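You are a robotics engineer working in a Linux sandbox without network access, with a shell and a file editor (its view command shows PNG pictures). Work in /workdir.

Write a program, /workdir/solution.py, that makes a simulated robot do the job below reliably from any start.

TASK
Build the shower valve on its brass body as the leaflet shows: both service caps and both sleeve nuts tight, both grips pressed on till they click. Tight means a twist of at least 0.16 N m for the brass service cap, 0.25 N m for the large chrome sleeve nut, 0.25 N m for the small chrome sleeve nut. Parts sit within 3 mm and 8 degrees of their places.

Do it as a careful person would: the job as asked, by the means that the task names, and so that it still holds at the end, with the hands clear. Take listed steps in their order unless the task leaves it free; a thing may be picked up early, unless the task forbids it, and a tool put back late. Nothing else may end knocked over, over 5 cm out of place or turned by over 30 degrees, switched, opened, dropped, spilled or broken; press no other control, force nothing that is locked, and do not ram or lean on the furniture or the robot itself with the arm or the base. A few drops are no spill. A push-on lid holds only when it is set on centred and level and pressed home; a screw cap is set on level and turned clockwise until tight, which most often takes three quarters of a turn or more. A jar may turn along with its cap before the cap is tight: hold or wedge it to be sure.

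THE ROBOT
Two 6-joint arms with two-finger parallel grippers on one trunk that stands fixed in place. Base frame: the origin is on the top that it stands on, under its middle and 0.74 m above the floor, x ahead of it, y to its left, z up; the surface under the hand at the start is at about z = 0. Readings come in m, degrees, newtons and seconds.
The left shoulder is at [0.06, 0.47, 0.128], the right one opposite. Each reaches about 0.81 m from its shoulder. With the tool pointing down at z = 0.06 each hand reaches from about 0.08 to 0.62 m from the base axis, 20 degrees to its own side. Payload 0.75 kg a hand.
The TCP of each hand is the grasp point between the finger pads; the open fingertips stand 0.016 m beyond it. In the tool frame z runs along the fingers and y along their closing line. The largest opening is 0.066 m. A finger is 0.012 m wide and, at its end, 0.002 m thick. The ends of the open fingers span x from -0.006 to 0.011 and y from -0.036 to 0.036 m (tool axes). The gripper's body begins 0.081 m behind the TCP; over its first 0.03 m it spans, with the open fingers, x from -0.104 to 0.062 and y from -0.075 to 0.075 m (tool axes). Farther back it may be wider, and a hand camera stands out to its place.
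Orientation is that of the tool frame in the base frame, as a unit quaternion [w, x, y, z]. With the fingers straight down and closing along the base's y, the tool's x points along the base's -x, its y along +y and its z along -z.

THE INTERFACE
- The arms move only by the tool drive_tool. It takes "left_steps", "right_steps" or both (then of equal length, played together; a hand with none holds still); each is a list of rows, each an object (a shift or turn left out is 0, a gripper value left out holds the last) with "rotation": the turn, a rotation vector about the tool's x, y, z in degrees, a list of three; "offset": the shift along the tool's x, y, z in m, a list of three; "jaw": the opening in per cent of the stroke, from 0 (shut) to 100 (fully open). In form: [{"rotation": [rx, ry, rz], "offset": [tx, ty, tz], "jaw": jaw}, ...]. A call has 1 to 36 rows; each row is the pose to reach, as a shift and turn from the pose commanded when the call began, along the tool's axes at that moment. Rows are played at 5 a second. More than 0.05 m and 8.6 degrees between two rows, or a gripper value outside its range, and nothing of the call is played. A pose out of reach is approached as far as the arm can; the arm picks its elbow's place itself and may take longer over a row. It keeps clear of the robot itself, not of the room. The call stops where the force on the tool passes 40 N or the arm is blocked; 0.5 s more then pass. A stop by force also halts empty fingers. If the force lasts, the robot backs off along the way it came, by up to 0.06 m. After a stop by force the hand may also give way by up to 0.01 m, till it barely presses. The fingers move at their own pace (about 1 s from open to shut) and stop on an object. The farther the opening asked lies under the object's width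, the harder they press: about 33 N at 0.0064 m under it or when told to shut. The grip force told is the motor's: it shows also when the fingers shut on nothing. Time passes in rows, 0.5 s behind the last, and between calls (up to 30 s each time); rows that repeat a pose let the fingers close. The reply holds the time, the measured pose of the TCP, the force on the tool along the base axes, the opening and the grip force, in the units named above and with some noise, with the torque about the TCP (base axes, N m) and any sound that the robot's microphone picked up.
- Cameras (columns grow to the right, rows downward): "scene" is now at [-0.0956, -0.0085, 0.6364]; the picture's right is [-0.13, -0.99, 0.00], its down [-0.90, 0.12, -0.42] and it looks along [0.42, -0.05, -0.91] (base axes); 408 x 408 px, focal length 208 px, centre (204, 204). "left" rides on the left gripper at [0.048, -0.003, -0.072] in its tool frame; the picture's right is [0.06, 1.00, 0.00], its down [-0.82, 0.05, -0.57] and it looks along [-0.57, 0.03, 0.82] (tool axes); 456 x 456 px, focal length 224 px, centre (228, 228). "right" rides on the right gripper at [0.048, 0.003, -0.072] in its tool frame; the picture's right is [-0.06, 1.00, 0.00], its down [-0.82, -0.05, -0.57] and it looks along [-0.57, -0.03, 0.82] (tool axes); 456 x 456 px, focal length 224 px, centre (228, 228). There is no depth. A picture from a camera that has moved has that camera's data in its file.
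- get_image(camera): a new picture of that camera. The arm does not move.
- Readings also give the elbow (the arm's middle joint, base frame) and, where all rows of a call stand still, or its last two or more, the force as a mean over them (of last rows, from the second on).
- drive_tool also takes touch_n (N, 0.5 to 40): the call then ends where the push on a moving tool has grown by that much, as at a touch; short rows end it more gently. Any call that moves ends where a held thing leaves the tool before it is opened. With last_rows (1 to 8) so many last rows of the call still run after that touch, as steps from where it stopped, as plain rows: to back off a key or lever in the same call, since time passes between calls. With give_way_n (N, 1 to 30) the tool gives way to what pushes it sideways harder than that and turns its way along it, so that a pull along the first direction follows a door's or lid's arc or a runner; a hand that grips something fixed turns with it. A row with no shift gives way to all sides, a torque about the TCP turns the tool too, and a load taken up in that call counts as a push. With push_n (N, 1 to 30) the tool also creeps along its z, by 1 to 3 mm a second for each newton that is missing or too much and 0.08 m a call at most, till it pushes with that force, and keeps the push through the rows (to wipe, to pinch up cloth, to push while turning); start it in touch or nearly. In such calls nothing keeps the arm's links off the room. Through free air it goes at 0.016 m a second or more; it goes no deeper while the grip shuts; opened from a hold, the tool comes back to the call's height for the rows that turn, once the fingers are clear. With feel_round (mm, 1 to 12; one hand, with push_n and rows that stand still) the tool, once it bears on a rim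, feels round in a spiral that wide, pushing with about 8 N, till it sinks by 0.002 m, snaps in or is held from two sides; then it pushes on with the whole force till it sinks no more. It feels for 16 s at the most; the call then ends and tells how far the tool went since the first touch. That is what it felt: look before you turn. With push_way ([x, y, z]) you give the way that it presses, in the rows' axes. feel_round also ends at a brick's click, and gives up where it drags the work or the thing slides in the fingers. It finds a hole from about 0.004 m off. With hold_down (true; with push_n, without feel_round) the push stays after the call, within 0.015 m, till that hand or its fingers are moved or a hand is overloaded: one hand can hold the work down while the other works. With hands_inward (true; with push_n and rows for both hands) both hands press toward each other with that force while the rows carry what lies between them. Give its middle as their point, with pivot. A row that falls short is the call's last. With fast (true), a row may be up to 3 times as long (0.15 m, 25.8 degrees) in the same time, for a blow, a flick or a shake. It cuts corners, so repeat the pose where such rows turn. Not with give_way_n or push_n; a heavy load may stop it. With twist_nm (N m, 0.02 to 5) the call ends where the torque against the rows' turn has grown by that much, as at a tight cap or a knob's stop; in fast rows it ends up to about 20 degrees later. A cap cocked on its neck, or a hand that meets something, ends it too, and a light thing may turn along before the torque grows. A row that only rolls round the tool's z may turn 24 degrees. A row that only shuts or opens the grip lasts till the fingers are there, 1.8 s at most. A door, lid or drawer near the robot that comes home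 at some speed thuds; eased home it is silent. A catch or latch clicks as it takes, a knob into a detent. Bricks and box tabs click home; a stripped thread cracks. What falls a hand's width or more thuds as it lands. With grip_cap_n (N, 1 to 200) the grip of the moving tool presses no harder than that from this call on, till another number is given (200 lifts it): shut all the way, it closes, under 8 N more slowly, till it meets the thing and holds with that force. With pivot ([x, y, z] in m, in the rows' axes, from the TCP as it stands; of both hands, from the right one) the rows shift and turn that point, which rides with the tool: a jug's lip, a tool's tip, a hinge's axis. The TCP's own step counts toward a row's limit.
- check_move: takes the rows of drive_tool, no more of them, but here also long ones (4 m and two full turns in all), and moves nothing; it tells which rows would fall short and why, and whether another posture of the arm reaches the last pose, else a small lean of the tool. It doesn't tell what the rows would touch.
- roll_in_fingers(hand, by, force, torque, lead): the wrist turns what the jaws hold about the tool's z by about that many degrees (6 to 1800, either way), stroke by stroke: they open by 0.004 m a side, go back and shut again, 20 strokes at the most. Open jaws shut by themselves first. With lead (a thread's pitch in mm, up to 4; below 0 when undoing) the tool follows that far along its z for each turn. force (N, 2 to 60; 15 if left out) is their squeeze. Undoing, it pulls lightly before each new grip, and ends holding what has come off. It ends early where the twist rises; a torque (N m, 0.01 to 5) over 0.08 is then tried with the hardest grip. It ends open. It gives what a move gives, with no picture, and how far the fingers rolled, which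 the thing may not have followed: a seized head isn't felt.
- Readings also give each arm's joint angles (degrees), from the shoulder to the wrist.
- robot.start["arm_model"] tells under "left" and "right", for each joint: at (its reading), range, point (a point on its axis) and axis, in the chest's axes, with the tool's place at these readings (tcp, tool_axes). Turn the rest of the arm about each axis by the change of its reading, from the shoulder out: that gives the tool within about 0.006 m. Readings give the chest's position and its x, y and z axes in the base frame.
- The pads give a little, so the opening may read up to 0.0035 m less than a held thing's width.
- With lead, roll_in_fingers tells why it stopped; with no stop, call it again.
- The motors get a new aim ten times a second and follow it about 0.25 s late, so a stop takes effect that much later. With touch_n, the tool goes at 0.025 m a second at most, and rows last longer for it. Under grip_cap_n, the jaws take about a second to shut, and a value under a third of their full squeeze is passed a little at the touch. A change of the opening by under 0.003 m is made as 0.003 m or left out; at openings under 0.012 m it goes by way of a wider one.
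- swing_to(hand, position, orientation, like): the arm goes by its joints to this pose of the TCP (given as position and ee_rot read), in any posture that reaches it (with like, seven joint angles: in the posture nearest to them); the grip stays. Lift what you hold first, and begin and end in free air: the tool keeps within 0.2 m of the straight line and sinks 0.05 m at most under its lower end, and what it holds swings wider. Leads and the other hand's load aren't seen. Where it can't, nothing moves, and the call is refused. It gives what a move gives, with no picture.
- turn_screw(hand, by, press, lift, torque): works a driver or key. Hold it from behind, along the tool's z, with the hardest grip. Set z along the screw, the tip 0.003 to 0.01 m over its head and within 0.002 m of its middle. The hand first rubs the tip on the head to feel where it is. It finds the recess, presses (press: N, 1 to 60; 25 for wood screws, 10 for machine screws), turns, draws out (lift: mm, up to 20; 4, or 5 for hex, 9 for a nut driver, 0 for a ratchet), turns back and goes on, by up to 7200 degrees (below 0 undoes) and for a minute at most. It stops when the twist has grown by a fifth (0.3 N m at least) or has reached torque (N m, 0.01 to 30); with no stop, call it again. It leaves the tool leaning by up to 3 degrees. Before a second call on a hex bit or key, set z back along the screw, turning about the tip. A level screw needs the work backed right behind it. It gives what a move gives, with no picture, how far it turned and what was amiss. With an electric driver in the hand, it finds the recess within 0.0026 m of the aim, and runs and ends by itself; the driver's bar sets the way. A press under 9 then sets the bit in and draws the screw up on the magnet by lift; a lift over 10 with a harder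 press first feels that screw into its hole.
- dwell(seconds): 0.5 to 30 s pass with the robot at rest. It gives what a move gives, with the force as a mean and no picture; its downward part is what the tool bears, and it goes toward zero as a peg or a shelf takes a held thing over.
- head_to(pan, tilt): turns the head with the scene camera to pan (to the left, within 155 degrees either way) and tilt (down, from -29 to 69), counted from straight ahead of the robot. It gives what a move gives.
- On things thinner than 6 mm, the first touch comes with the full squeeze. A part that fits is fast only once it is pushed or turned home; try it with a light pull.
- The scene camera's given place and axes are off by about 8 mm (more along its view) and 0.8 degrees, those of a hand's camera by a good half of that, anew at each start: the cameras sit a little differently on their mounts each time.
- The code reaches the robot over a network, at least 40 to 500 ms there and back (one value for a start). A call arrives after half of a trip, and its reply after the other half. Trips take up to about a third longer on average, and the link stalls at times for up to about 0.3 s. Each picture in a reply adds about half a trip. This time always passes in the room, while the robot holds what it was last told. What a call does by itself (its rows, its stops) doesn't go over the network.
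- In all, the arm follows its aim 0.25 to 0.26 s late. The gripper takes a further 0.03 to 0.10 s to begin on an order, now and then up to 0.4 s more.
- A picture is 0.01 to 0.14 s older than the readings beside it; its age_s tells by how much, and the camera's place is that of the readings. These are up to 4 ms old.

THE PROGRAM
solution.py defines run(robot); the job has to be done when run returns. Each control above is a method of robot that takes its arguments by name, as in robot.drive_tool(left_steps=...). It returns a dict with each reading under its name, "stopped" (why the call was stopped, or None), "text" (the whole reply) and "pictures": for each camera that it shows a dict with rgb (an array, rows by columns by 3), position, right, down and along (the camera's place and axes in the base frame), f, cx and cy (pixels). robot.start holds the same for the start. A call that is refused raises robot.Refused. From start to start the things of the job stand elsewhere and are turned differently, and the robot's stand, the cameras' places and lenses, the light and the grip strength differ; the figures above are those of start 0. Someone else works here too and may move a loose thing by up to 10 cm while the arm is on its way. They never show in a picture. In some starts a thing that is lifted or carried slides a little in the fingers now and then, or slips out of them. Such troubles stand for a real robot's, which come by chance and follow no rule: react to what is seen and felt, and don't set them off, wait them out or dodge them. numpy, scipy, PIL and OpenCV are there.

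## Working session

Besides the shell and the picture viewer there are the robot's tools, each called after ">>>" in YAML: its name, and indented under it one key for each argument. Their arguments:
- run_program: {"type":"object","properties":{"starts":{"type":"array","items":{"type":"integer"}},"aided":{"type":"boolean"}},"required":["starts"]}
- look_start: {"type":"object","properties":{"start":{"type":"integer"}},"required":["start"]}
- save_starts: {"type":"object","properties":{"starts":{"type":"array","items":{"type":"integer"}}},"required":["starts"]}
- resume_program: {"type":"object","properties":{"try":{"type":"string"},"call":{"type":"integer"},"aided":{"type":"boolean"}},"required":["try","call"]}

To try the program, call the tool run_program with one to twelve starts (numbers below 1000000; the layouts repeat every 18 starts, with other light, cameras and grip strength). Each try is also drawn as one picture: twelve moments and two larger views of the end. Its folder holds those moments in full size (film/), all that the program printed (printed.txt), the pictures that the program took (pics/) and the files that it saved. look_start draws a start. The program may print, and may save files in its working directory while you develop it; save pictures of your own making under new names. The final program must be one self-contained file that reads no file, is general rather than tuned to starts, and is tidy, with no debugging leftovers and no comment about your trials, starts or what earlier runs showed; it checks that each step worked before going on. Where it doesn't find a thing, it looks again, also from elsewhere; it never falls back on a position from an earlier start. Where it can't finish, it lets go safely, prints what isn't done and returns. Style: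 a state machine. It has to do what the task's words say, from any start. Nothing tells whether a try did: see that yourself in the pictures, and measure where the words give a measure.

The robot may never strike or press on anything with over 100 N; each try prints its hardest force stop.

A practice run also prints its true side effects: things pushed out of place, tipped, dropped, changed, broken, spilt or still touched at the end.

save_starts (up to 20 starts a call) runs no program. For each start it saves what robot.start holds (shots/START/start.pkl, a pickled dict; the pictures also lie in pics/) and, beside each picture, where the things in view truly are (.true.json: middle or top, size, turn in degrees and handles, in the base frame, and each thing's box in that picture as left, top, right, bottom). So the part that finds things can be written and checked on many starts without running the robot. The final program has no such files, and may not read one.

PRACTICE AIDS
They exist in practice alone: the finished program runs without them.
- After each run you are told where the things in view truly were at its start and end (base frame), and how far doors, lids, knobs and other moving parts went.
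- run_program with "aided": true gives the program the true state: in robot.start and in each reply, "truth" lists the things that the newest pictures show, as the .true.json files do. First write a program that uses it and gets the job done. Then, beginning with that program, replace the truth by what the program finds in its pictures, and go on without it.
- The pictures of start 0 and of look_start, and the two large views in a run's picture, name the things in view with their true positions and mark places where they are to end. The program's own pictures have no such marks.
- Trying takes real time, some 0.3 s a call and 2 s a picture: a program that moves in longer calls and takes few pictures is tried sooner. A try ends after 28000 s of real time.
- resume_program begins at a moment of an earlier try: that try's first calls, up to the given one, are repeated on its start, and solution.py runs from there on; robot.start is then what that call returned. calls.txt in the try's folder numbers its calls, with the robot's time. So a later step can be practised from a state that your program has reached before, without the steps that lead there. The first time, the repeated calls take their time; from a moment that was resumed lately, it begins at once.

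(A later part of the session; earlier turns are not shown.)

>>> run_program:
  starts: [4,6,2,13]
  aided: true

```text
start 4: the program ran to its end; ended at 297 s after 145 calls; force stops 0; side effects: none; picture: runs/022_start4/film.png
truly, at the start (base frame, m): mesh strainer middle [0.506, 0.209, 0.015], turned -163.0 degrees; green check valve middle [0.238, 0.087, 0.014], turned 47.0 degrees; mesh strainer middle [0.51, 0.01, 0.015], turned 142.0 degrees; green check valve middle [0.336, 0.326, 0.014], turned 170.0 degrees; thermostat cartridge middle [0.155, -0.346, 0.033], turned 174.0 degrees; flow cartridge middle [0.327, -0.093, 0.029], turned -62.0 degrees; red stop ring middle [0.583, 0.343, 0.005], turned -2.0 degrees; brass service cap middle [0.132, 0.143, 0.017], turned 37.0 degrees; brass service cap middle [0.463, 0.199, 0.017], turned -173.0 degrees; large chrome sleeve nut middle [0.31, -0.174, 0.011], turned -45.0 degrees; temperature grip middle [0.415, -0.116, 0.014], turned -126.0 degrees; small chrome sleeve nut middle [0.487, -0.301, 0.011], turned -112.0 degrees; flow grip middle [0.092, 0.003, 0.014], turned -29.0 degrees; check valve holder middle [0.27, 0.27, 0.007], turned -90.0 degrees; leaflet middle [0.659, 0.018, 0.133], turned -90.0 degrees
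truly, at the end (base frame, m): thermostat cartridge middle [0.155, -0.346, 0.033], turned 174.0 degrees; flow cartridge middle [0.327, -0.093, 0.029], turned -62.0 degrees; red stop ring middle [0.583, 0.343, 0.005], turned -2.0 degrees; brass service cap middle [0.112, 0.073, 0.017], turned 31.0 degrees; brass service cap middle [0.463, 0.199, 0.017], turned -173.0 degrees; large chrome sleeve nut middle [0.31, -0.174, 0.011], turned -45.0 degrees; temperature grip middle [0.415, -0.116, 0.014], turned -126.0 degrees; small chrome sleeve nut middle [0.487, -0.301, 0.011], turned -112.0 degrees; flow grip middle [0.092, 0.003, 0.014], turned -29.0 degrees; check valve holder middle [0.27, 0.27, 0.007], turned -90.0 degrees
sightings 24 t 123.3 cpu 2
leaflet [-19.69  10.98]
2>1.4,0.5 4>2.3,-2.2 3>1.2,-0.3 3>0.6,-0.1 2>0.3,0.9 4>0.3,1.1 2>1.0,0.3 4>1.8,1.7 3>0.6,-0.4 2>1.0,0.1 3>0.1,1.7 4>0.9,-1.0 1>0.5,0.6

start 6: the program ran to its end; ended at 266 s after 143 calls; force stops 0; side effects: none; picture: runs/022_start6/film.png
truly, at the start (base frame, m): mesh strainer middle [0.391, 0.271, 0.015], turned 72.0 degrees; mesh strainer middle [0.189, 0.211, 0.015], turned -117.0 degrees; green check valve middle [0.331, 0.247, 0.014], turned 176.0 degrees; thermostat cartridge middle [0.229, -0.215, 0.033], turned -171.0 degrees; flow cartridge middle [0.387, -0.134, 0.029], turned 175.0 degrees; red stop ring middle [0.344, -0.073, 0.005], turned -111.0 degrees; brass service cap middle [0.28, 0.42, 0.017], turned 12.0 degrees; brass service cap middle [0.478, 0.458, 0.017], turned -36.0 degrees; large chrome sleeve nut middle [0.358, -0.342, 0.011], turned 121.0 degrees; temperature grip middle [0.391, -0.211, 0.014], turned -45.0 degrees; small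 chrome sleeve nut middle [0.044, -0.096, 0.011], turned -51.0 degrees; flow grip middle [0.203, -0.368, 0.014], turned 88.0 degrees; leaflet middle [0.582, 0.059, 0.133], turned -89.0 degrees; check valve holder middle [0.22, 0.32, 0.007], turned -90.0 degrees
truly, at the end (base frame, m): mesh strainer middle [0.391, 0.271, 0.015], turned 72.0 degrees; mesh strainer middle [0.189, 0.211, 0.015], turned -117.0 degrees; thermostat cartridge middle [0.229, -0.215, 0.033], turned -171.0 degrees; flow cartridge middle [0.387, -0.134, 0.029], turned 175.0 degrees; red stop ring middle [0.344, -0.073, 0.005], turned -111.0 degrees; brass service cap middle [0.28, 0.42, 0.017], turned 12.0 degrees; brass service cap middle [0.478, 0.458, 0.017], turned -36.0 degrees; large chrome sleeve nut middle [0.358, -0.342, 0.011], turned 121.0 degrees; temperature grip middle [0.391, -0.211, 0.014], turned -45.0 degrees; small chrome sleeve nut middle [0.044, -0.096, 0.011], turned -51.0 degrees; flow grip middle [0.203, -0.368, 0.014], turned 88.0 degrees; check valve holder middle [0.22, 0.32, 0.007], turned -90.0 degrees
sightings 23 t 120.2 cpu 2
leaflet [-15.08   4.15]
4>0.6,-0.2 3>0.8,2.2 2>0.4,0.6 3>0.5,0.9 2>0.3,-0.2 3>0.4,0.4 2>0.2,-0.7 3>0.4,0.1 2>1.1,0.1 5>1.3,-2.4 4>1.4,-11.0 2>1.3,-0.0 2>0.2,0.2

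start 2: the program ran to its end; ended at 272 s after 140 calls; force stops 0; side effects: none; picture: runs/022_start2/film.png
truly, at the start (base frame, m): mesh strainer middle [0.438, 0.126, 0.015], turned -104.0 degrees; mesh strainer middle [0.164, 0.151, 0.015], turned -87.0 degrees; green check valve middle [0.325, 0.417, 0.014], turned 136.0 degrees; thermostat cartridge middle [0.426, 0.055, 0.033], turned -178.0 degrees; flow cartridge middle [0.183, -0.332, 0.029], turned -46.0 degrees; red stop ring middle [0.315, 0.231, 0.005], turned 26.0 degrees; brass service cap middle [0.142, 0.272, 0.017], turned 62.0 degrees; brass service cap middle [0.474, 0.225, 0.017], turned -39.0 degrees; large chrome sleeve nut middle [0.301, -0.186, 0.011], turned -146.0 degrees; temperature grip middle [0.451, -0.306, 0.014], turned 159.0 degrees; small chrome sleeve nut middle [0.358, -0.309, 0.011], turned 145.0 degrees; flow grip middle [0.293, -0.387, 0.014], turned 9.0 degrees; check valve holder middle [0.22, 0.22, 0.007], turned -90.0 degrees; leaflet middle [0.605, -0.076, 0.133], turned -91.0 degrees
truly, at the end (base frame, m): mesh strainer middle [0.438, 0.126, 0.015], turned -104.0 degrees; green check valve middle [0.239, 0.133, 0.014], turned -54.0 degrees; mesh strainer middle [0.164, 0.151, 0.015], turned -87.0 degrees; thermostat cartridge middle [0.426, 0.055, 0.033], turned -178.0 degrees; flow cartridge middle [0.183, -0.332, 0.029], turned -46.0 degrees; red stop ring middle [0.315, 0.231, 0.005], turned 26.0 degrees; brass service cap middle [0.142, 0.272, 0.017], turned 62.0 degrees; brass service cap middle [0.474, 0.225, 0.017], turned -39.0 degrees; large chrome sleeve nut middle [0.301, -0.186, 0.011], turned -146.0 degrees;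 temperature grip middle [0.451, -0.306, 0.014], turned 159.0 degrees; small chrome sleeve nut middle [0.358, -0.309, 0.011], turned 145.0 degrees; flow grip middle [0.293, -0.387, 0.014], turned 9.0 degrees; check valve holder middle [0.22, 0.22, 0.007], turned -90.0 degrees
sightings 22 t 120.2 cpu 2
leaflet [ 0.15 -4.46]
3>0.5,-0.2 2>0.6,1.4 2>0.2,0.4 2>0.1,-0.7 3>0.9,-0.2 3>0.8,-0.5 3>0.4,1.3 1>0.4,0.2 3>0.3,0.7 2>0.4,0.2 3>0.4,0.2 2>0.8,0.3 3>0.7,-0.7

start 13: the program ran to its end; ended at 311 s after 144 calls; force stops 0; side effects: none; picture: runs/022_start13/film.png
truly, at the start (base frame, m): mesh strainer middle [0.353, -0.005, 0.015], turned 2.0 degrees; green check valve middle [0.362, 0.106, 0.014], turned 107.0 degrees; thermostat cartridge middle [0.296, -0.243, 0.033], turned -12.0 degrees; flow cartridge middle [0.338, -0.429, 0.029], turned -36.0 degrees; red stop ring middle [0.386, 0.167, 0.005], turned 146.0 degrees; brass service cap middle [0.276, 0.112, 0.017], turned 46.0 degrees; brass service cap middle [0.163, 0.311, 0.017], turned -26.0 degrees; large chrome sleeve nut middle [0.187, -0.241, 0.011], turned 178.0 degrees; temperature grip middle [0.074, -0.093, 0.014], turned 158.0 degrees; small chrome sleeve nut middle [0.219, -0.336, 0.011], turned 160.0 degrees; flow grip middle [0.369, -0.146, 0.014], turned 160.0 degrees; check valve holder middle [0.188, 0.153, 0.007], turned -99.0 degrees; leaflet middle [0.555, -0.073, 0.133], turned -93.0 degrees
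truly, at the end (base frame, m): mesh strainer middle [0.353, -0.005, 0.015], turned 2.0 degrees; thermostat cartridge middle [0.296, -0.243, 0.033], turned -12.0 degrees; flow cartridge middle [0.338, -0.429, 0.029], turned -36.0 degrees; red stop ring middle [0.386, 0.167, 0.005], turned 146.0 degrees; brass service cap middle [0.276, 0.112, 0.017], turned 46.0 degrees; brass service cap middle [0.163, 0.311, 0.017], turned -26.0 degrees; large chrome sleeve nut middle [0.187, -0.241, 0.011], turned 178.0 degrees; temperature grip middle [0.074, -0.093, 0.014], turned 158.0 degrees; small chrome sleeve nut middle [0.219, -0.336, 0.011], turned 160.0 degrees; flow grip middle [0.369, -0.146, 0.014], turned 160.0 degrees; check valve holder middle [0.188, 0.153, 0.007], turned -99.0 degrees
sightings 22 t 120.1 cpu 2
leaflet [ 11.3  -10.17]
3>0.1,0.5 2>0.5,-0.3 4>0.5,-0.1 2>0.4,0.1 1>0.4,0.3 3>1.0,0.9 2>0.2,0.7 2>0.9,0.3 1>0.5,-0.4 1>0.1,-0.7 4>1.4,-0.3 1>1.1,-0.3 4>0.1,1.7
```

```bash
cd /workdir; ls; ls src runs; wc -l src/*.py
```

```text
__pycache__
ba.pkl
ba.py
cal.py
cal2.py
fing.py
fr.py
kin.py
layouts.pkl
lib.py
lib0.py
mk.sh
mont.py
old_d_arm.py
pics
plot.py
ports.py
runs
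shots
solution.py
src
start0
t1.py
t2.py
t3.py
t4.py
t5.py
t6.py
t7.py
t8.py
t9.py
v
runs:
002_start1
003_start0
004_start0
005_start0
005_start1
005_start2
006_start0
007_start0
008_start0
009_start0
010_start0
011_start0
012_start0
013_start0
014_start0
015_start0
016_start0
017_start0
018_start4
018_start6
019_start4
020_start4
021_start4
022_start13
022_start2
022_start4
022_start6

src:
a_geometry.py
b_board.py
c_parts.py
d_arm.py
dev_base.py
dev_cal.py
dev_data.py
dev_mech.py
dev_photo.py
dev_run.py
e_scene.py
f_plan.py
g_cell.py
  146 src/a_geometry.py
  311 src/b_board.py
  157 src/c_parts.py
  271 src/d_arm.py
   51 src/dev_base.py
   29 src/dev_cal.py
   36 src/dev_data.py
  111 src/dev_mech.py
   32 src/dev_photo.py
   16 src/dev_run.py
  125 src/e_scene.py
  105 src/f_plan.py
  106 src/g_cell.py
 1496 total
```

```bash
cd /workdir/src; cat a_geometry.py b_board.py
```

```text
import cv2
import numpy as np
from scipy.spatial.transform import Rotation

MM = 0.001
DEG = np.pi / 180
UP = np.array([0.0, 0.0, 1.0])


class Trouble(Exception):
    """A step did not work out."""


# --------------------------------------------------------------------------
# Geometry. Poses are 4 x 4 matrices; lengths are metres, angles radians.
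# --------------------------------------------------------------------------

def rot_z(angle):
    c, s = np.cos(angle), np.sin(angle)
    return np.array([[c, -s, 0], [s, c, 0], [0, 0, 1]])


def rot_y(angle):
    c, s = np.cos(angle), np.sin(angle)
    return np.array([[c, 0, s], [0, 1, 0], [-s, 0, c]])


def turn(vector):
    return cv2.Rodrigues(np.asarray(vector, float))[0]


def turn_vector(rotation):
    return Rotation.from_matrix(rotation).as_rotvec()


def pose(position=(0, 0, 0), rotation=None):
    matrix = np.eye(4)
    matrix[:3, 3] = position
    if rotation is not None:
        matrix[:3, :3] = rotation
    return matrix


def inverse(matrix):
    return pose(-matrix[:3, :3].T @ matrix[:3, 3], matrix[:3, :3].T)


def apply(matrix, points):
    return np.asarray(points) @ matrix[:3, :3].T + matrix[:3, 3]


def nudged(matrix, change):
    """The pose shifted by change[:3] and turned about its origin by change[3:]."""
    return pose(matrix[:3, 3] + change[:3], turn(change[3:]) @ matrix[:3, :3])


def difference(target, origin):
    """The change that takes origin to target; the reverse of nudged."""
    return np.r_[target[:3, 3] - origin[:3, 3], turn_vector(target[:3, :3] @ origin[:3, :3].T)]


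def raised(matrix, height):
    return pose(matrix[:3, 3] + height * UP, matrix[:3, :3])


def line(start, end, step):
    """The poses after start on the straight way to end."""
    change = difference(end, start)
    count = int(norm(change[:3]) / step) + 1
    return [nudged(start, change * k / count) for k in range(1, count + 1)]


def eased(poses):
    """The poses after the first, with the last step taken ever more slowly."""
    before = poses[max(len(poses) - 2, 0)]
    step = difference(poses[-1], before)
    return poses[1:-1] + [nudged(before, share * step) for share in (0.5, 0.75, 0.88, 0.95, 1)]


def norm(vector):
    return float(np.linalg.norm(vector))


def unit(vectors):
    return vectors / (np.linalg.norm(vectors, axis=-1, keepdims=True) + 1e-12)


def turn_between(start, end):
    """The smallest rotation that takes one direction to another."""
    axis = np.cross(start, end)
    return turn(unit(axis) * np.arctan2(norm(axis), np.dot(start, end)))


def grid(xs, ys, z=0.0):
    return np.stack(np.meshgrid(xs, ys, [z], indexing="ij"), -1)[:, :, 0]


def slopes(function, size, step=1e-6):
    """The value of a function at zero and its Jacobian there."""
    value = function(np.zeros(size))
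    return value, np.stack([(function(step * e) - value) / step for e in np.eye(size)], -1)


# --------------------------------------------------------------------------
# Kinematics of one arm, with its six moving joints.
# --------------------------------------------------------------------------

UPPER_ARM = np.array([0.05955, 0.0, 0.3])
FOREARM = 0.3
WRIST_TO_TCP = 0.1997
ELBOW_OFFSET = np.arctan2(UPPER_ARM[0], UPPER_ARM[2])
WRIST_REACH = 0.598
JOINT_LOW = np.array([-170, -98, 15, -80, 8, -170]) * DEG
JOINT_HIGH = np.array([170, 66, 168, 80, 122, 170]) * DEG
ROLL_LIMIT = 160 * DEG


def forward(joints, shoulder):
    upper = rot_z(joints[0]) @ rot_y(joints[1])
    fore = upper @ rot_y(joints[2])
    tool = fore @ rot_z(joints[3]) @ rot_y(joints[4]) @ rot_z(joints[5])
    return pose(shoulder + upper @ UPPER_ARM + FOREARM * fore[:, 2] + WRIST_TO_TCP * tool[:, 2], tool)


def solve_joints(tool, shoulder):
    """Elbow-up joint angles; the elbow is straight if the pose is out of reach."""
    wrist = tool[:3, 3] - WRIST_TO_TCP * tool[:3, 2] - shoulder
    heading = np.arctan2(wrist[1], wrist[0])
    upper = norm(UPPER_ARM)
    bend = np.arccos(np.clip((wrist @ wrist - upper ** 2 - FOREARM ** 2) / (2 * upper * FOREARM), -1, 1))
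    lift = (np.arctan2(norm(wrist[:2]), wrist[2]) - ELBOW_OFFSET
            - np.arctan2(FOREARM * np.sin(bend), upper + FOREARM * np.cos(bend)))
    elbow = bend + ELBOW_OFFSET
    hand = (rot_z(heading) @ rot_y(lift + elbow)).T @ tool[:3, :3]
    return np.array([heading, lift, elbow, np.arctan2(hand[1, 2], hand[0, 2]),
                     np.arccos(np.clip(hand[2, 2], -1, 1)), np.arctan2(hand[2, 1], -hand[2, 0])])


def gravity_load(joints):
    """Rough torques of the arm's own weight on the shoulder, elbow and wrist joints."""
    fore = joints[1] + joints[2]
    tool_out = np.sin(fore) * np.cos(joints[4]) + np.cos(fore) * np.cos(joints[3]) * np.sin(joints[4])
    roll = -0.62 * np.sin(fore) * np.sin(joints[3]) * np.sin(joints[4])
    elbow = 3.35 * np.sin(fore) + 0.62 * tool_out
    return np.array([elbow + 6.05 * np.sin(joints[1] + ELBOW_OFFSET), elbow, roll, 0.62 * tool_out])


# --------------------------------------------------------------------------
# Pictures and the valve body in them. The body's frame lies on the table
# under the thermostat port, x toward the flow port and y toward HOT.
# --------------------------------------------------------------------------

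BOARD_X = (-45 * MM, 140 * MM)
BOARD_Y = 115 * MM
BOARD_TOP = 12 * MM
BOARD_BEVEL = 1.1 * MM
LABEL_X = (-38.7 * MM, -23 * MM)
LABEL_Y = (50.2 * MM, 89.7 * MM)
MAT_TINT = np.array([0.735, 0.855, 1.0])
BOARD_EDGE, HOT_EDGE, COLD_EDGE, BORE_EDGE = range(4)
EDGE_CHANNELS = np.array([[1, 0, -1], [1, -1, 0], [-1, 0, 1], [-0.5, -0.5, 0]])


class Port:
    """A threaded socket on the body: its place, the edge of its bore and its outer radius."""

    def __init__(self, x, y, edge_height, bore, outer):
        self.place = np.array([x, y, 0.0]) * MM
        self.edge_height = edge_height * MM
        self.bore = bore * MM
        self.outer = outer * MM


PORTS = {
    "hot": Port(0, 70, 60.4, 8.15, 11.6),
    "cold": Port(0, -70, 60.4, 8.15, 11.6),
    "thermostat": Port(0, 0, 70.1, 15.9, 20.8),
    "flow": Port(84.8, 0, 66.6, 12.55, 16.6),
}


class Picture:
    """A picture, white-balanced on the blue mat, and the pose of its camera."""

    def __init__(self, data, tint=None):
        raw = np.asarray(data["rgb"], np.float32)
        colours = raw[::3, ::3].reshape(-1, 3)
        red, blue = colours[:, 0], colours[:, 2]
        mat = colours[(blue > 45) & (blue < 200) & (red < 0.94 * blue) & (red > 0.5 * blue)]
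        if len(mat) > 1500 or tint is None:
            tint = np.median(mat / mat[:, 2:], 0) if len(mat) else MAT_TINT
        self.tint = tint
        self.rgb = raw * (MAT_TINT / tint * tint[1] / MAT_TINT[1]).astype(np.float32)
        self.level = float(np.median(mat[:, 1]) / MAT_TINT[1]) if len(mat) > 300 else 110.0
        self.size = np.array(raw.shape[1::-1])
        self.focal = data["f"]
        self.centre = np.array([data["cx"], data["cy"]]) - 0.5
        axes = np.stack([data["right"], data["down"], data["along"]], 1)
        self.camera = pose(data["position"], Rotation.from_matrix(axes).as_matrix())

    def project(self, points, camera=None):
        camera = self.camera if camera is None else camera
        local = (points - camera[:3, 3]) @ camera[:3, :3]
        return self.centre + self.focal * local[..., :2] / np.maximum(local[..., 2:], 1e-4)

    def rays(self, pixels):
        flat = (np.asarray(pixels, float) - self.centre) / self.focal
        return flat @ self.camera[:3, :2].T + self.camera[:3, 2]

    def at_height(self, pixels, height):
        """Where the rays through these pixels meet a level plane."""
        rays, eye = self.rays(pixels), self.camera[:3, 3]
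        return eye + rays * (height - eye[2]) / np.minimum(rays[..., 2:], -1e-3)

    def shows(self, pixels, margin=3):
        return ((pixels > margin) & (pixels < self.size - 1 - margin)).all(-1)


def sample(image, pixels):
    """Interpolated values at a two-dimensional array of pixel positions."""
    pixels = np.clip(pixels, -9, 9999).astype(np.float32)
    return cv2.remap(image, pixels[..., 0], pixels[..., 1], cv2.INTER_LINEAR)


def is_wood(colour):
    red, green, blue = np.moveaxis(colour + 3, -1, 0)
    return (red > 1.25 * blue) & (red < 3.3 * blue) & (red < 1.7 * green) & (red > 35)


def is_warm(colour):
    red, green, blue = np.moveaxis(colour + 3, -1, 0)
    return (red > 1.25 * blue) & (red < 1.9 * green) & (red > 40)


def is_mat(colour):
    red, green, blue = np.moveaxis(colour + 3, -1, 0)
    return (blue > 1.08 * red) & (blue > 25) & (blue > green)


class EdgeSearch:
    """Colour profiles across expected edges, in half-pixel steps from inside to outside."""

    def __init__(self, image, pixels, normals, reach):
        self.pixels, self.normals = pixels, normals
        steps = np.arange(-reach - 3, reach + 3.01, 0.5)
        along = normals[:, None, ::-1] * [1, -1]
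        across = pixels[:, None] + steps[None, :, None] * normals[:, None]
        self.profile = sum(sample(image, across + k * along) for k in (-1, 0, 1)) / 3
        self.steps = steps[6:-6]
        self.inside, self.outside = self.profile[:, 2:-10], self.profile[:, 10:-2]
        p = self.profile
        self.drop = (p[:, 4:-8] + p[:, 5:-7] - p[:, 7:-5] - p[:, 8:-4]) / 2

    def best(self, strength, allowed):
        """The strongest allowed edge of each profile: its pixel position and strength."""
        peak = np.zeros(strength.shape, bool)
        peak[:, 1:-1] = (strength[:, 1:-1] >= strength[:, :-2]) & (strength[:, 1:-1] > strength[:, 2:])
        score = np.where(allowed & peak, strength, 0)
        row, i = np.arange(len(score)), np.clip(score.argmax(1), 1, score.shape[1] - 2)
        before, top, after = strength[row, i - 1], strength[row, i], strength[row, i + 1]
        shift = np.clip((before - after) / np.minimum(before - 2 * top + after, -1e-6), -1, 1)
        return self.pixels + (self.steps[i] + 0.25 * shift)[:, None] * self.normals, score[row, i]


def image_normals(picture, camera, points, tangents, outward):
    """Pixel positions of points on edges, and the edges' outward normals in the picture."""
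    pixels = picture.project(points, camera)
    along = unit(picture.project(points + 1e-4 * tangents, camera) - pixels)
    normals = along[:, ::-1] * [1, -1]
    side = ((picture.project(points + 1e-4 * outward, camera) - pixels) * normals).sum(1)
    return pixels, normals * np.where(side < 0, -1, 1)[:, None]


def robust_fit(misses, prior_offset, prior_sigma, scale, noise):
    """Gauss-Newton on pixel misses with a prior. Gives the change and the misses' information."""
    size = len(prior_sigma)
    value, jacobian = slopes(misses, size)
    stiffness = np.diag(1 / np.asarray(prior_sigma) ** 2)
    change = np.zeros(size)
    for width in (4 * scale, 2 * scale, scale, scale, scale):
        weight = 1 / (1 + ((value + jacobian @ change) / width) ** 2) / noise ** 2
        information = jacobian.T @ (jacobian * weight[:, None])
        change = -np.linalg.solve(information + stiffness, jacobian.T @ (value * weight) + stiffness @ prior_offset)
    return change, information


def rectangle_edges(xs, ys, height, kind, counts, inset):
    rows = []
    for axis, count in enumerate(counts):
        ends = (ys, xs)[axis]
        for sign, level in zip((-1, 1), (xs, ys)[axis]):
            side = np.zeros((count, 7))
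            side[:, axis], side[:, 2], side[:, 3 + axis], side[:, 6] = level, height, sign, kind
            side[:, 1 - axis] = np.linspace(ends[0] + inset, ends[1] - inset, count)
            rows.append(side)
    return np.vstack(rows)


def body_edges(eye, open_ports):
    """Points on the body's edges as seen from eye: position, outward direction and kind."""
    board = rectangle_edges(BOARD_X, (-BOARD_Y, BOARD_Y), BOARD_TOP - BOARD_BEVEL, BOARD_EDGE, (50, 44), 7 * MM)
    board[((eye - board[:, :3]) * board[:, 3:6]).sum(1) > 0, 2] = BOARD_BEVEL
    edges = [board,
             rectangle_edges(LABEL_X, LABEL_Y, BOARD_TOP, HOT_EDGE, (12, 6), 3 * MM),
             rectangle_edges(LABEL_X, (-LABEL_Y[1], -LABEL_Y[0]), BOARD_TOP, COLD_EDGE, (12, 6), 3 * MM)]
    angles = np.arange(20) * np.pi / 10
    ring = np.c_[np.cos(angles), np.sin(angles), 0 * angles]
    for port in (PORTS[name] for name in open_ports):
        edges.append(np.c_[port.place + port.edge_height * UP + port.bore * ring, ring, np.full(20, BORE_EDGE)])
    return np.vstack(edges)


def track_body(picture, camera, sigma, reaches, open_ports=()):
    """Refines a camera's pose in the body's frame. Gives it, its information and the count of edges."""
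    start, information, count = camera, np.zeros((6, 6)), 0
    for reach in reaches:
        edges = body_edges(camera[:3, 3], open_ports if reach <= 3 else ())
        points, outward, kind = edges[:, :3], edges[:, 3:6], edges[:, 6:].astype(int)
        pixels, normals = image_normals(picture, camera, points, np.cross(UP, outward), outward)
        search = EdgeSearch(picture.rgb, pixels, normals, reach)
        inside, outside = search.inside + 3, search.outside
        allowed = np.select(
            [kind == BOARD_EDGE, kind == HOT_EDGE, kind == COLD_EDGE],
            [is_wood(inside) & is_mat(outside),
             (inside[..., 0] > 1.8 * inside[..., 1]) & is_wood(outside),
             (inside[..., 2] > 1.2 * inside[..., 0]) & is_wood(outside)],
            is_warm(outside) & (inside[..., 0] > 1.3 * inside[..., 2]) & (inside[..., 1] < 0.7 * outside[..., 1]))
        found, strength = search.best((search.drop * EDGE_CHANNELS[kind]).sum(2), allowed)
        good = (strength > 8) & picture.shows(found)
        if good.sum() < 12:
            return start, np.zeros((6, 6)), 0

        def misses(change):
            return ((picture.project(points[good], nudged(camera, change)) - found[good]) * normals[good]).sum(1)

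        change, information = robust_fit(misses, difference(camera, start), sigma, max(0.3, reach / 8), 0.5)
        count = int((np.abs(misses(change)) < 0.5).sum())
        camera = nudged(camera, change)
    return camera, information, count


def best_footprint(picture, evidence, height, inside, xs, ys, yaws):
    """The table pose of a shape, given by inside(points, growth), that the evidence fits best."""
    cell, half = 2 * MM, 130
    table = grid(np.arange(xs[0] - half * cell, xs[1] + half * cell, cell),
                 np.arange(ys[0] - half * cell, ys[1] + half * cell, cell), height)
    top_view = sample(evidence.astype(np.float32), picture.project(table))
    local = grid(np.arange(-half, half + 1) * cell, np.arange(-half, half + 1) * cell)
    results = []
    for yaw in yaws:
        turned = local @ rot_z(yaw)
        template = (2.0 * inside(turned, 0) - inside(turned, 15 * MM)).astype(np.float32)
        score = cv2.matchTemplate(top_view, template, cv2.TM_CCORR) / np.abs(template).sum()
        i, j = np.unravel_index(score.argmax(), score.shape)
        results.append((score[i, j], pose(table[i + half, j + half] * [1, 1, 0], rot_z(yaw))))
    return max(results, key=lambda result: result[0])


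def locate_board(picture, near=None):
    """The body's rough pose from the wood and brass in a picture, or None."""
    def inside(points, growth):
        x, y = points[..., 0], points[..., 1]
        return (x > BOARD_X[0] - growth) & (x < BOARD_X[1] + growth) & (np.abs(y) < BOARD_Y + growth)

    xs, ys, yaws = (0.1, 0.45), (-0.3, 0.3), np.arange(-30, 31, 3) * DEG
    if near is not None:
        xs, ys = near[:2, 3:] + [-0.07, 0.07]
        yaws = np.arctan2(near[1, 0], near[0, 0]) + np.arange(-10, 11, 2) * DEG
    evidence = 1.0 * is_warm(picture.rgb) - is_mat(picture.rgb)
    score, body = best_footprint(picture, evidence, BOARD_TOP, inside, xs, ys, yaws)
    return body if score > 0.4 else None


LEAFLET_HALF_WIDTH = 0.21
LEAFLET_DEPTH = 0.195
LEAFLET_HEIGHT = 0.265
LEAFLET_SLOPE = 1.58


def locate_leaflet(picture, body):
    """The pose of the middle of the leaflet's lower edge, or None."""
    brightness = picture.rgb.min(2)
    paper = ~is_mat(picture.rgb) & (brightness > 1.25 * np.median(brightness[is_mat(picture.rgb)]))
    evidence = (1.0 * paper - is_mat(picture.rgb)).astype(np.float32)
    along, up = np.linspace(-1, 1, 29) * LEAFLET_HALF_WIDTH, np.linspace(0.008, 0.07, 8)
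    rim = [[0.005, y, 0.008] for y in along] + [[z / LEAFLET_SLOPE, s * 0.204, z] for z in up for s in (-1, 1)]
    beside = [[-0.008, y, 0] for y in along] + [[z / LEAFLET_SLOPE, s * 0.224, z] for z in up for s in (-1, 1)]
    places = body[:3, 3] + grid(np.arange(0.16, 0.4, 0.003), np.arange(-0.25, 0.25, 0.005)).reshape(-1, 1, 3)
    results = []
    for yaw in np.arange(-12, 13, 1.5) * DEG:
        inner, outer = (sample(evidence, picture.project(places + np.array(points) @ rot_z(yaw).T)).mean(1)
                        for points in (rim, beside))
        best = (inner - outer).argmax()
        results.append(((inner - outer)[best], pose(places[best, 0], rot_z(yaw))))
    score, leaflet = max(results, key=lambda result: result[0])
    return leaflet if score > 0.9 else None


# --------------------------------------------------------------------------
# The fingers in a hand camera's picture.
# --------------------------------------------------------------------------

FULL_OPENING = 66 * MM
FINGERTIP = 16 * MM
FINGER_OUTLINE = np.array([[13.87, 13.26, -9], [9.4, 0.2, 16.36], [-0.72, 0.02, 16.0], [-9.91, 2.56, -9]]) * MM
FINGER_HULL = np.array([[9.8, 0, 16.6], [-1.2, 0, 16.3], [9.8, 2.5, 16.6], [14.5, 14, -9], [-10.5, 2, -9],
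                        [22, 35, -50], [24, 48, -58], [-34, 6, -75], [-20, 70, -75]]) * MM


def finger_mask(picture, growth):
    """The pixels that the fingers cover, and those up to growth pixels from them."""
    mask = np.zeros(picture.rgb.shape[:2], np.uint8)
    for side in (-1, 1):
        pixels = picture.project((FINGER_HULL + [0, picture.opening / 2, 0]) * [1, side, 1], picture.mount)
        cv2.fillConvexPoly(mask, cv2.convexHull(pixels.round().astype(np.int32)), 1)
    return cv2.dilate(mask, np.ones((2 * growth + 1,) * 2)) > 0


def finger_edges(opening):
    """Points on the outline of both fingertips in the tool's frame, with tangents and outward directions."""
    points, tangents, outward = [], [], []
    for side in (-1, 1):
        corners = (FINGER_OUTLINE + [0, opening / 2, 0]) * [1, side, 1]
        for i, first, last, count, out in ((0, 0, 0.9, 14, 1), (1, 0.2, 0.8, 6, 0), (2, 0.1, 1, 14, 0)):
            step = corners[i + 1] - corners[i]
            points.append(corners[i] + step * np.linspace(first, last, count)[:, None])
            tangents.append(np.tile(unit(step), (count, 1)))
            outward.append(np.tile([1.0, 0, 0] if out else [0, -side, 0.0], (count, 1)))
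    return np.vstack(points), np.vstack(tangents), np.vstack(outward)


def measure_fingers(pictures, mount):
    """The camera's pose in the tool's frame from the open fingers, with its information, or None."""
    picture = pictures[0]
    bright = np.percentile([p.rgb.max(2) for p in pictures], 75, axis=0).astype(np.float32)
    points, tangents, outward = finger_edges(FULL_OPENING)
    normals = image_normals(picture, mount, points, tangents, outward)[1]
    clipped = cv2.GaussianBlur(np.minimum(bright, 80), (0, 0), 1.5)
    span = np.arange(-16, 16.1, 1.0) * MM
    shifts = np.vstack([grid(span, span, z).reshape(-1, 3) for z in span[::4]])
    pixels = picture.project(points - shifts[:, None], mount)
    contrast = (sample(clipped, pixels + 2.5 * normals) - sample(clipped, pixels - 2.5 * normals)).mean(1)
    camera = nudged(mount, np.r_[shifts[contrast.argmax()], 0, 0, 0])
    for reach in (5, 3, 2):
        search = EdgeSearch(bright, *image_normals(picture, camera, points, tangents, outward), reach)
        found, strength = search.best(-search.drop, search.inside < 55)
        good = strength > 12
        if good.sum() < 35:
            return None

        def misses(change):
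            return ((picture.project(points, nudged(camera, change)) - found) * search.normals).sum(1)[good]

        change, information = robust_fit(misses, difference(camera, mount), [0.01] * 3 + [DEG] * 3, 0.4, 0.6)
        camera = nudged(camera, change)
    return camera, information
```

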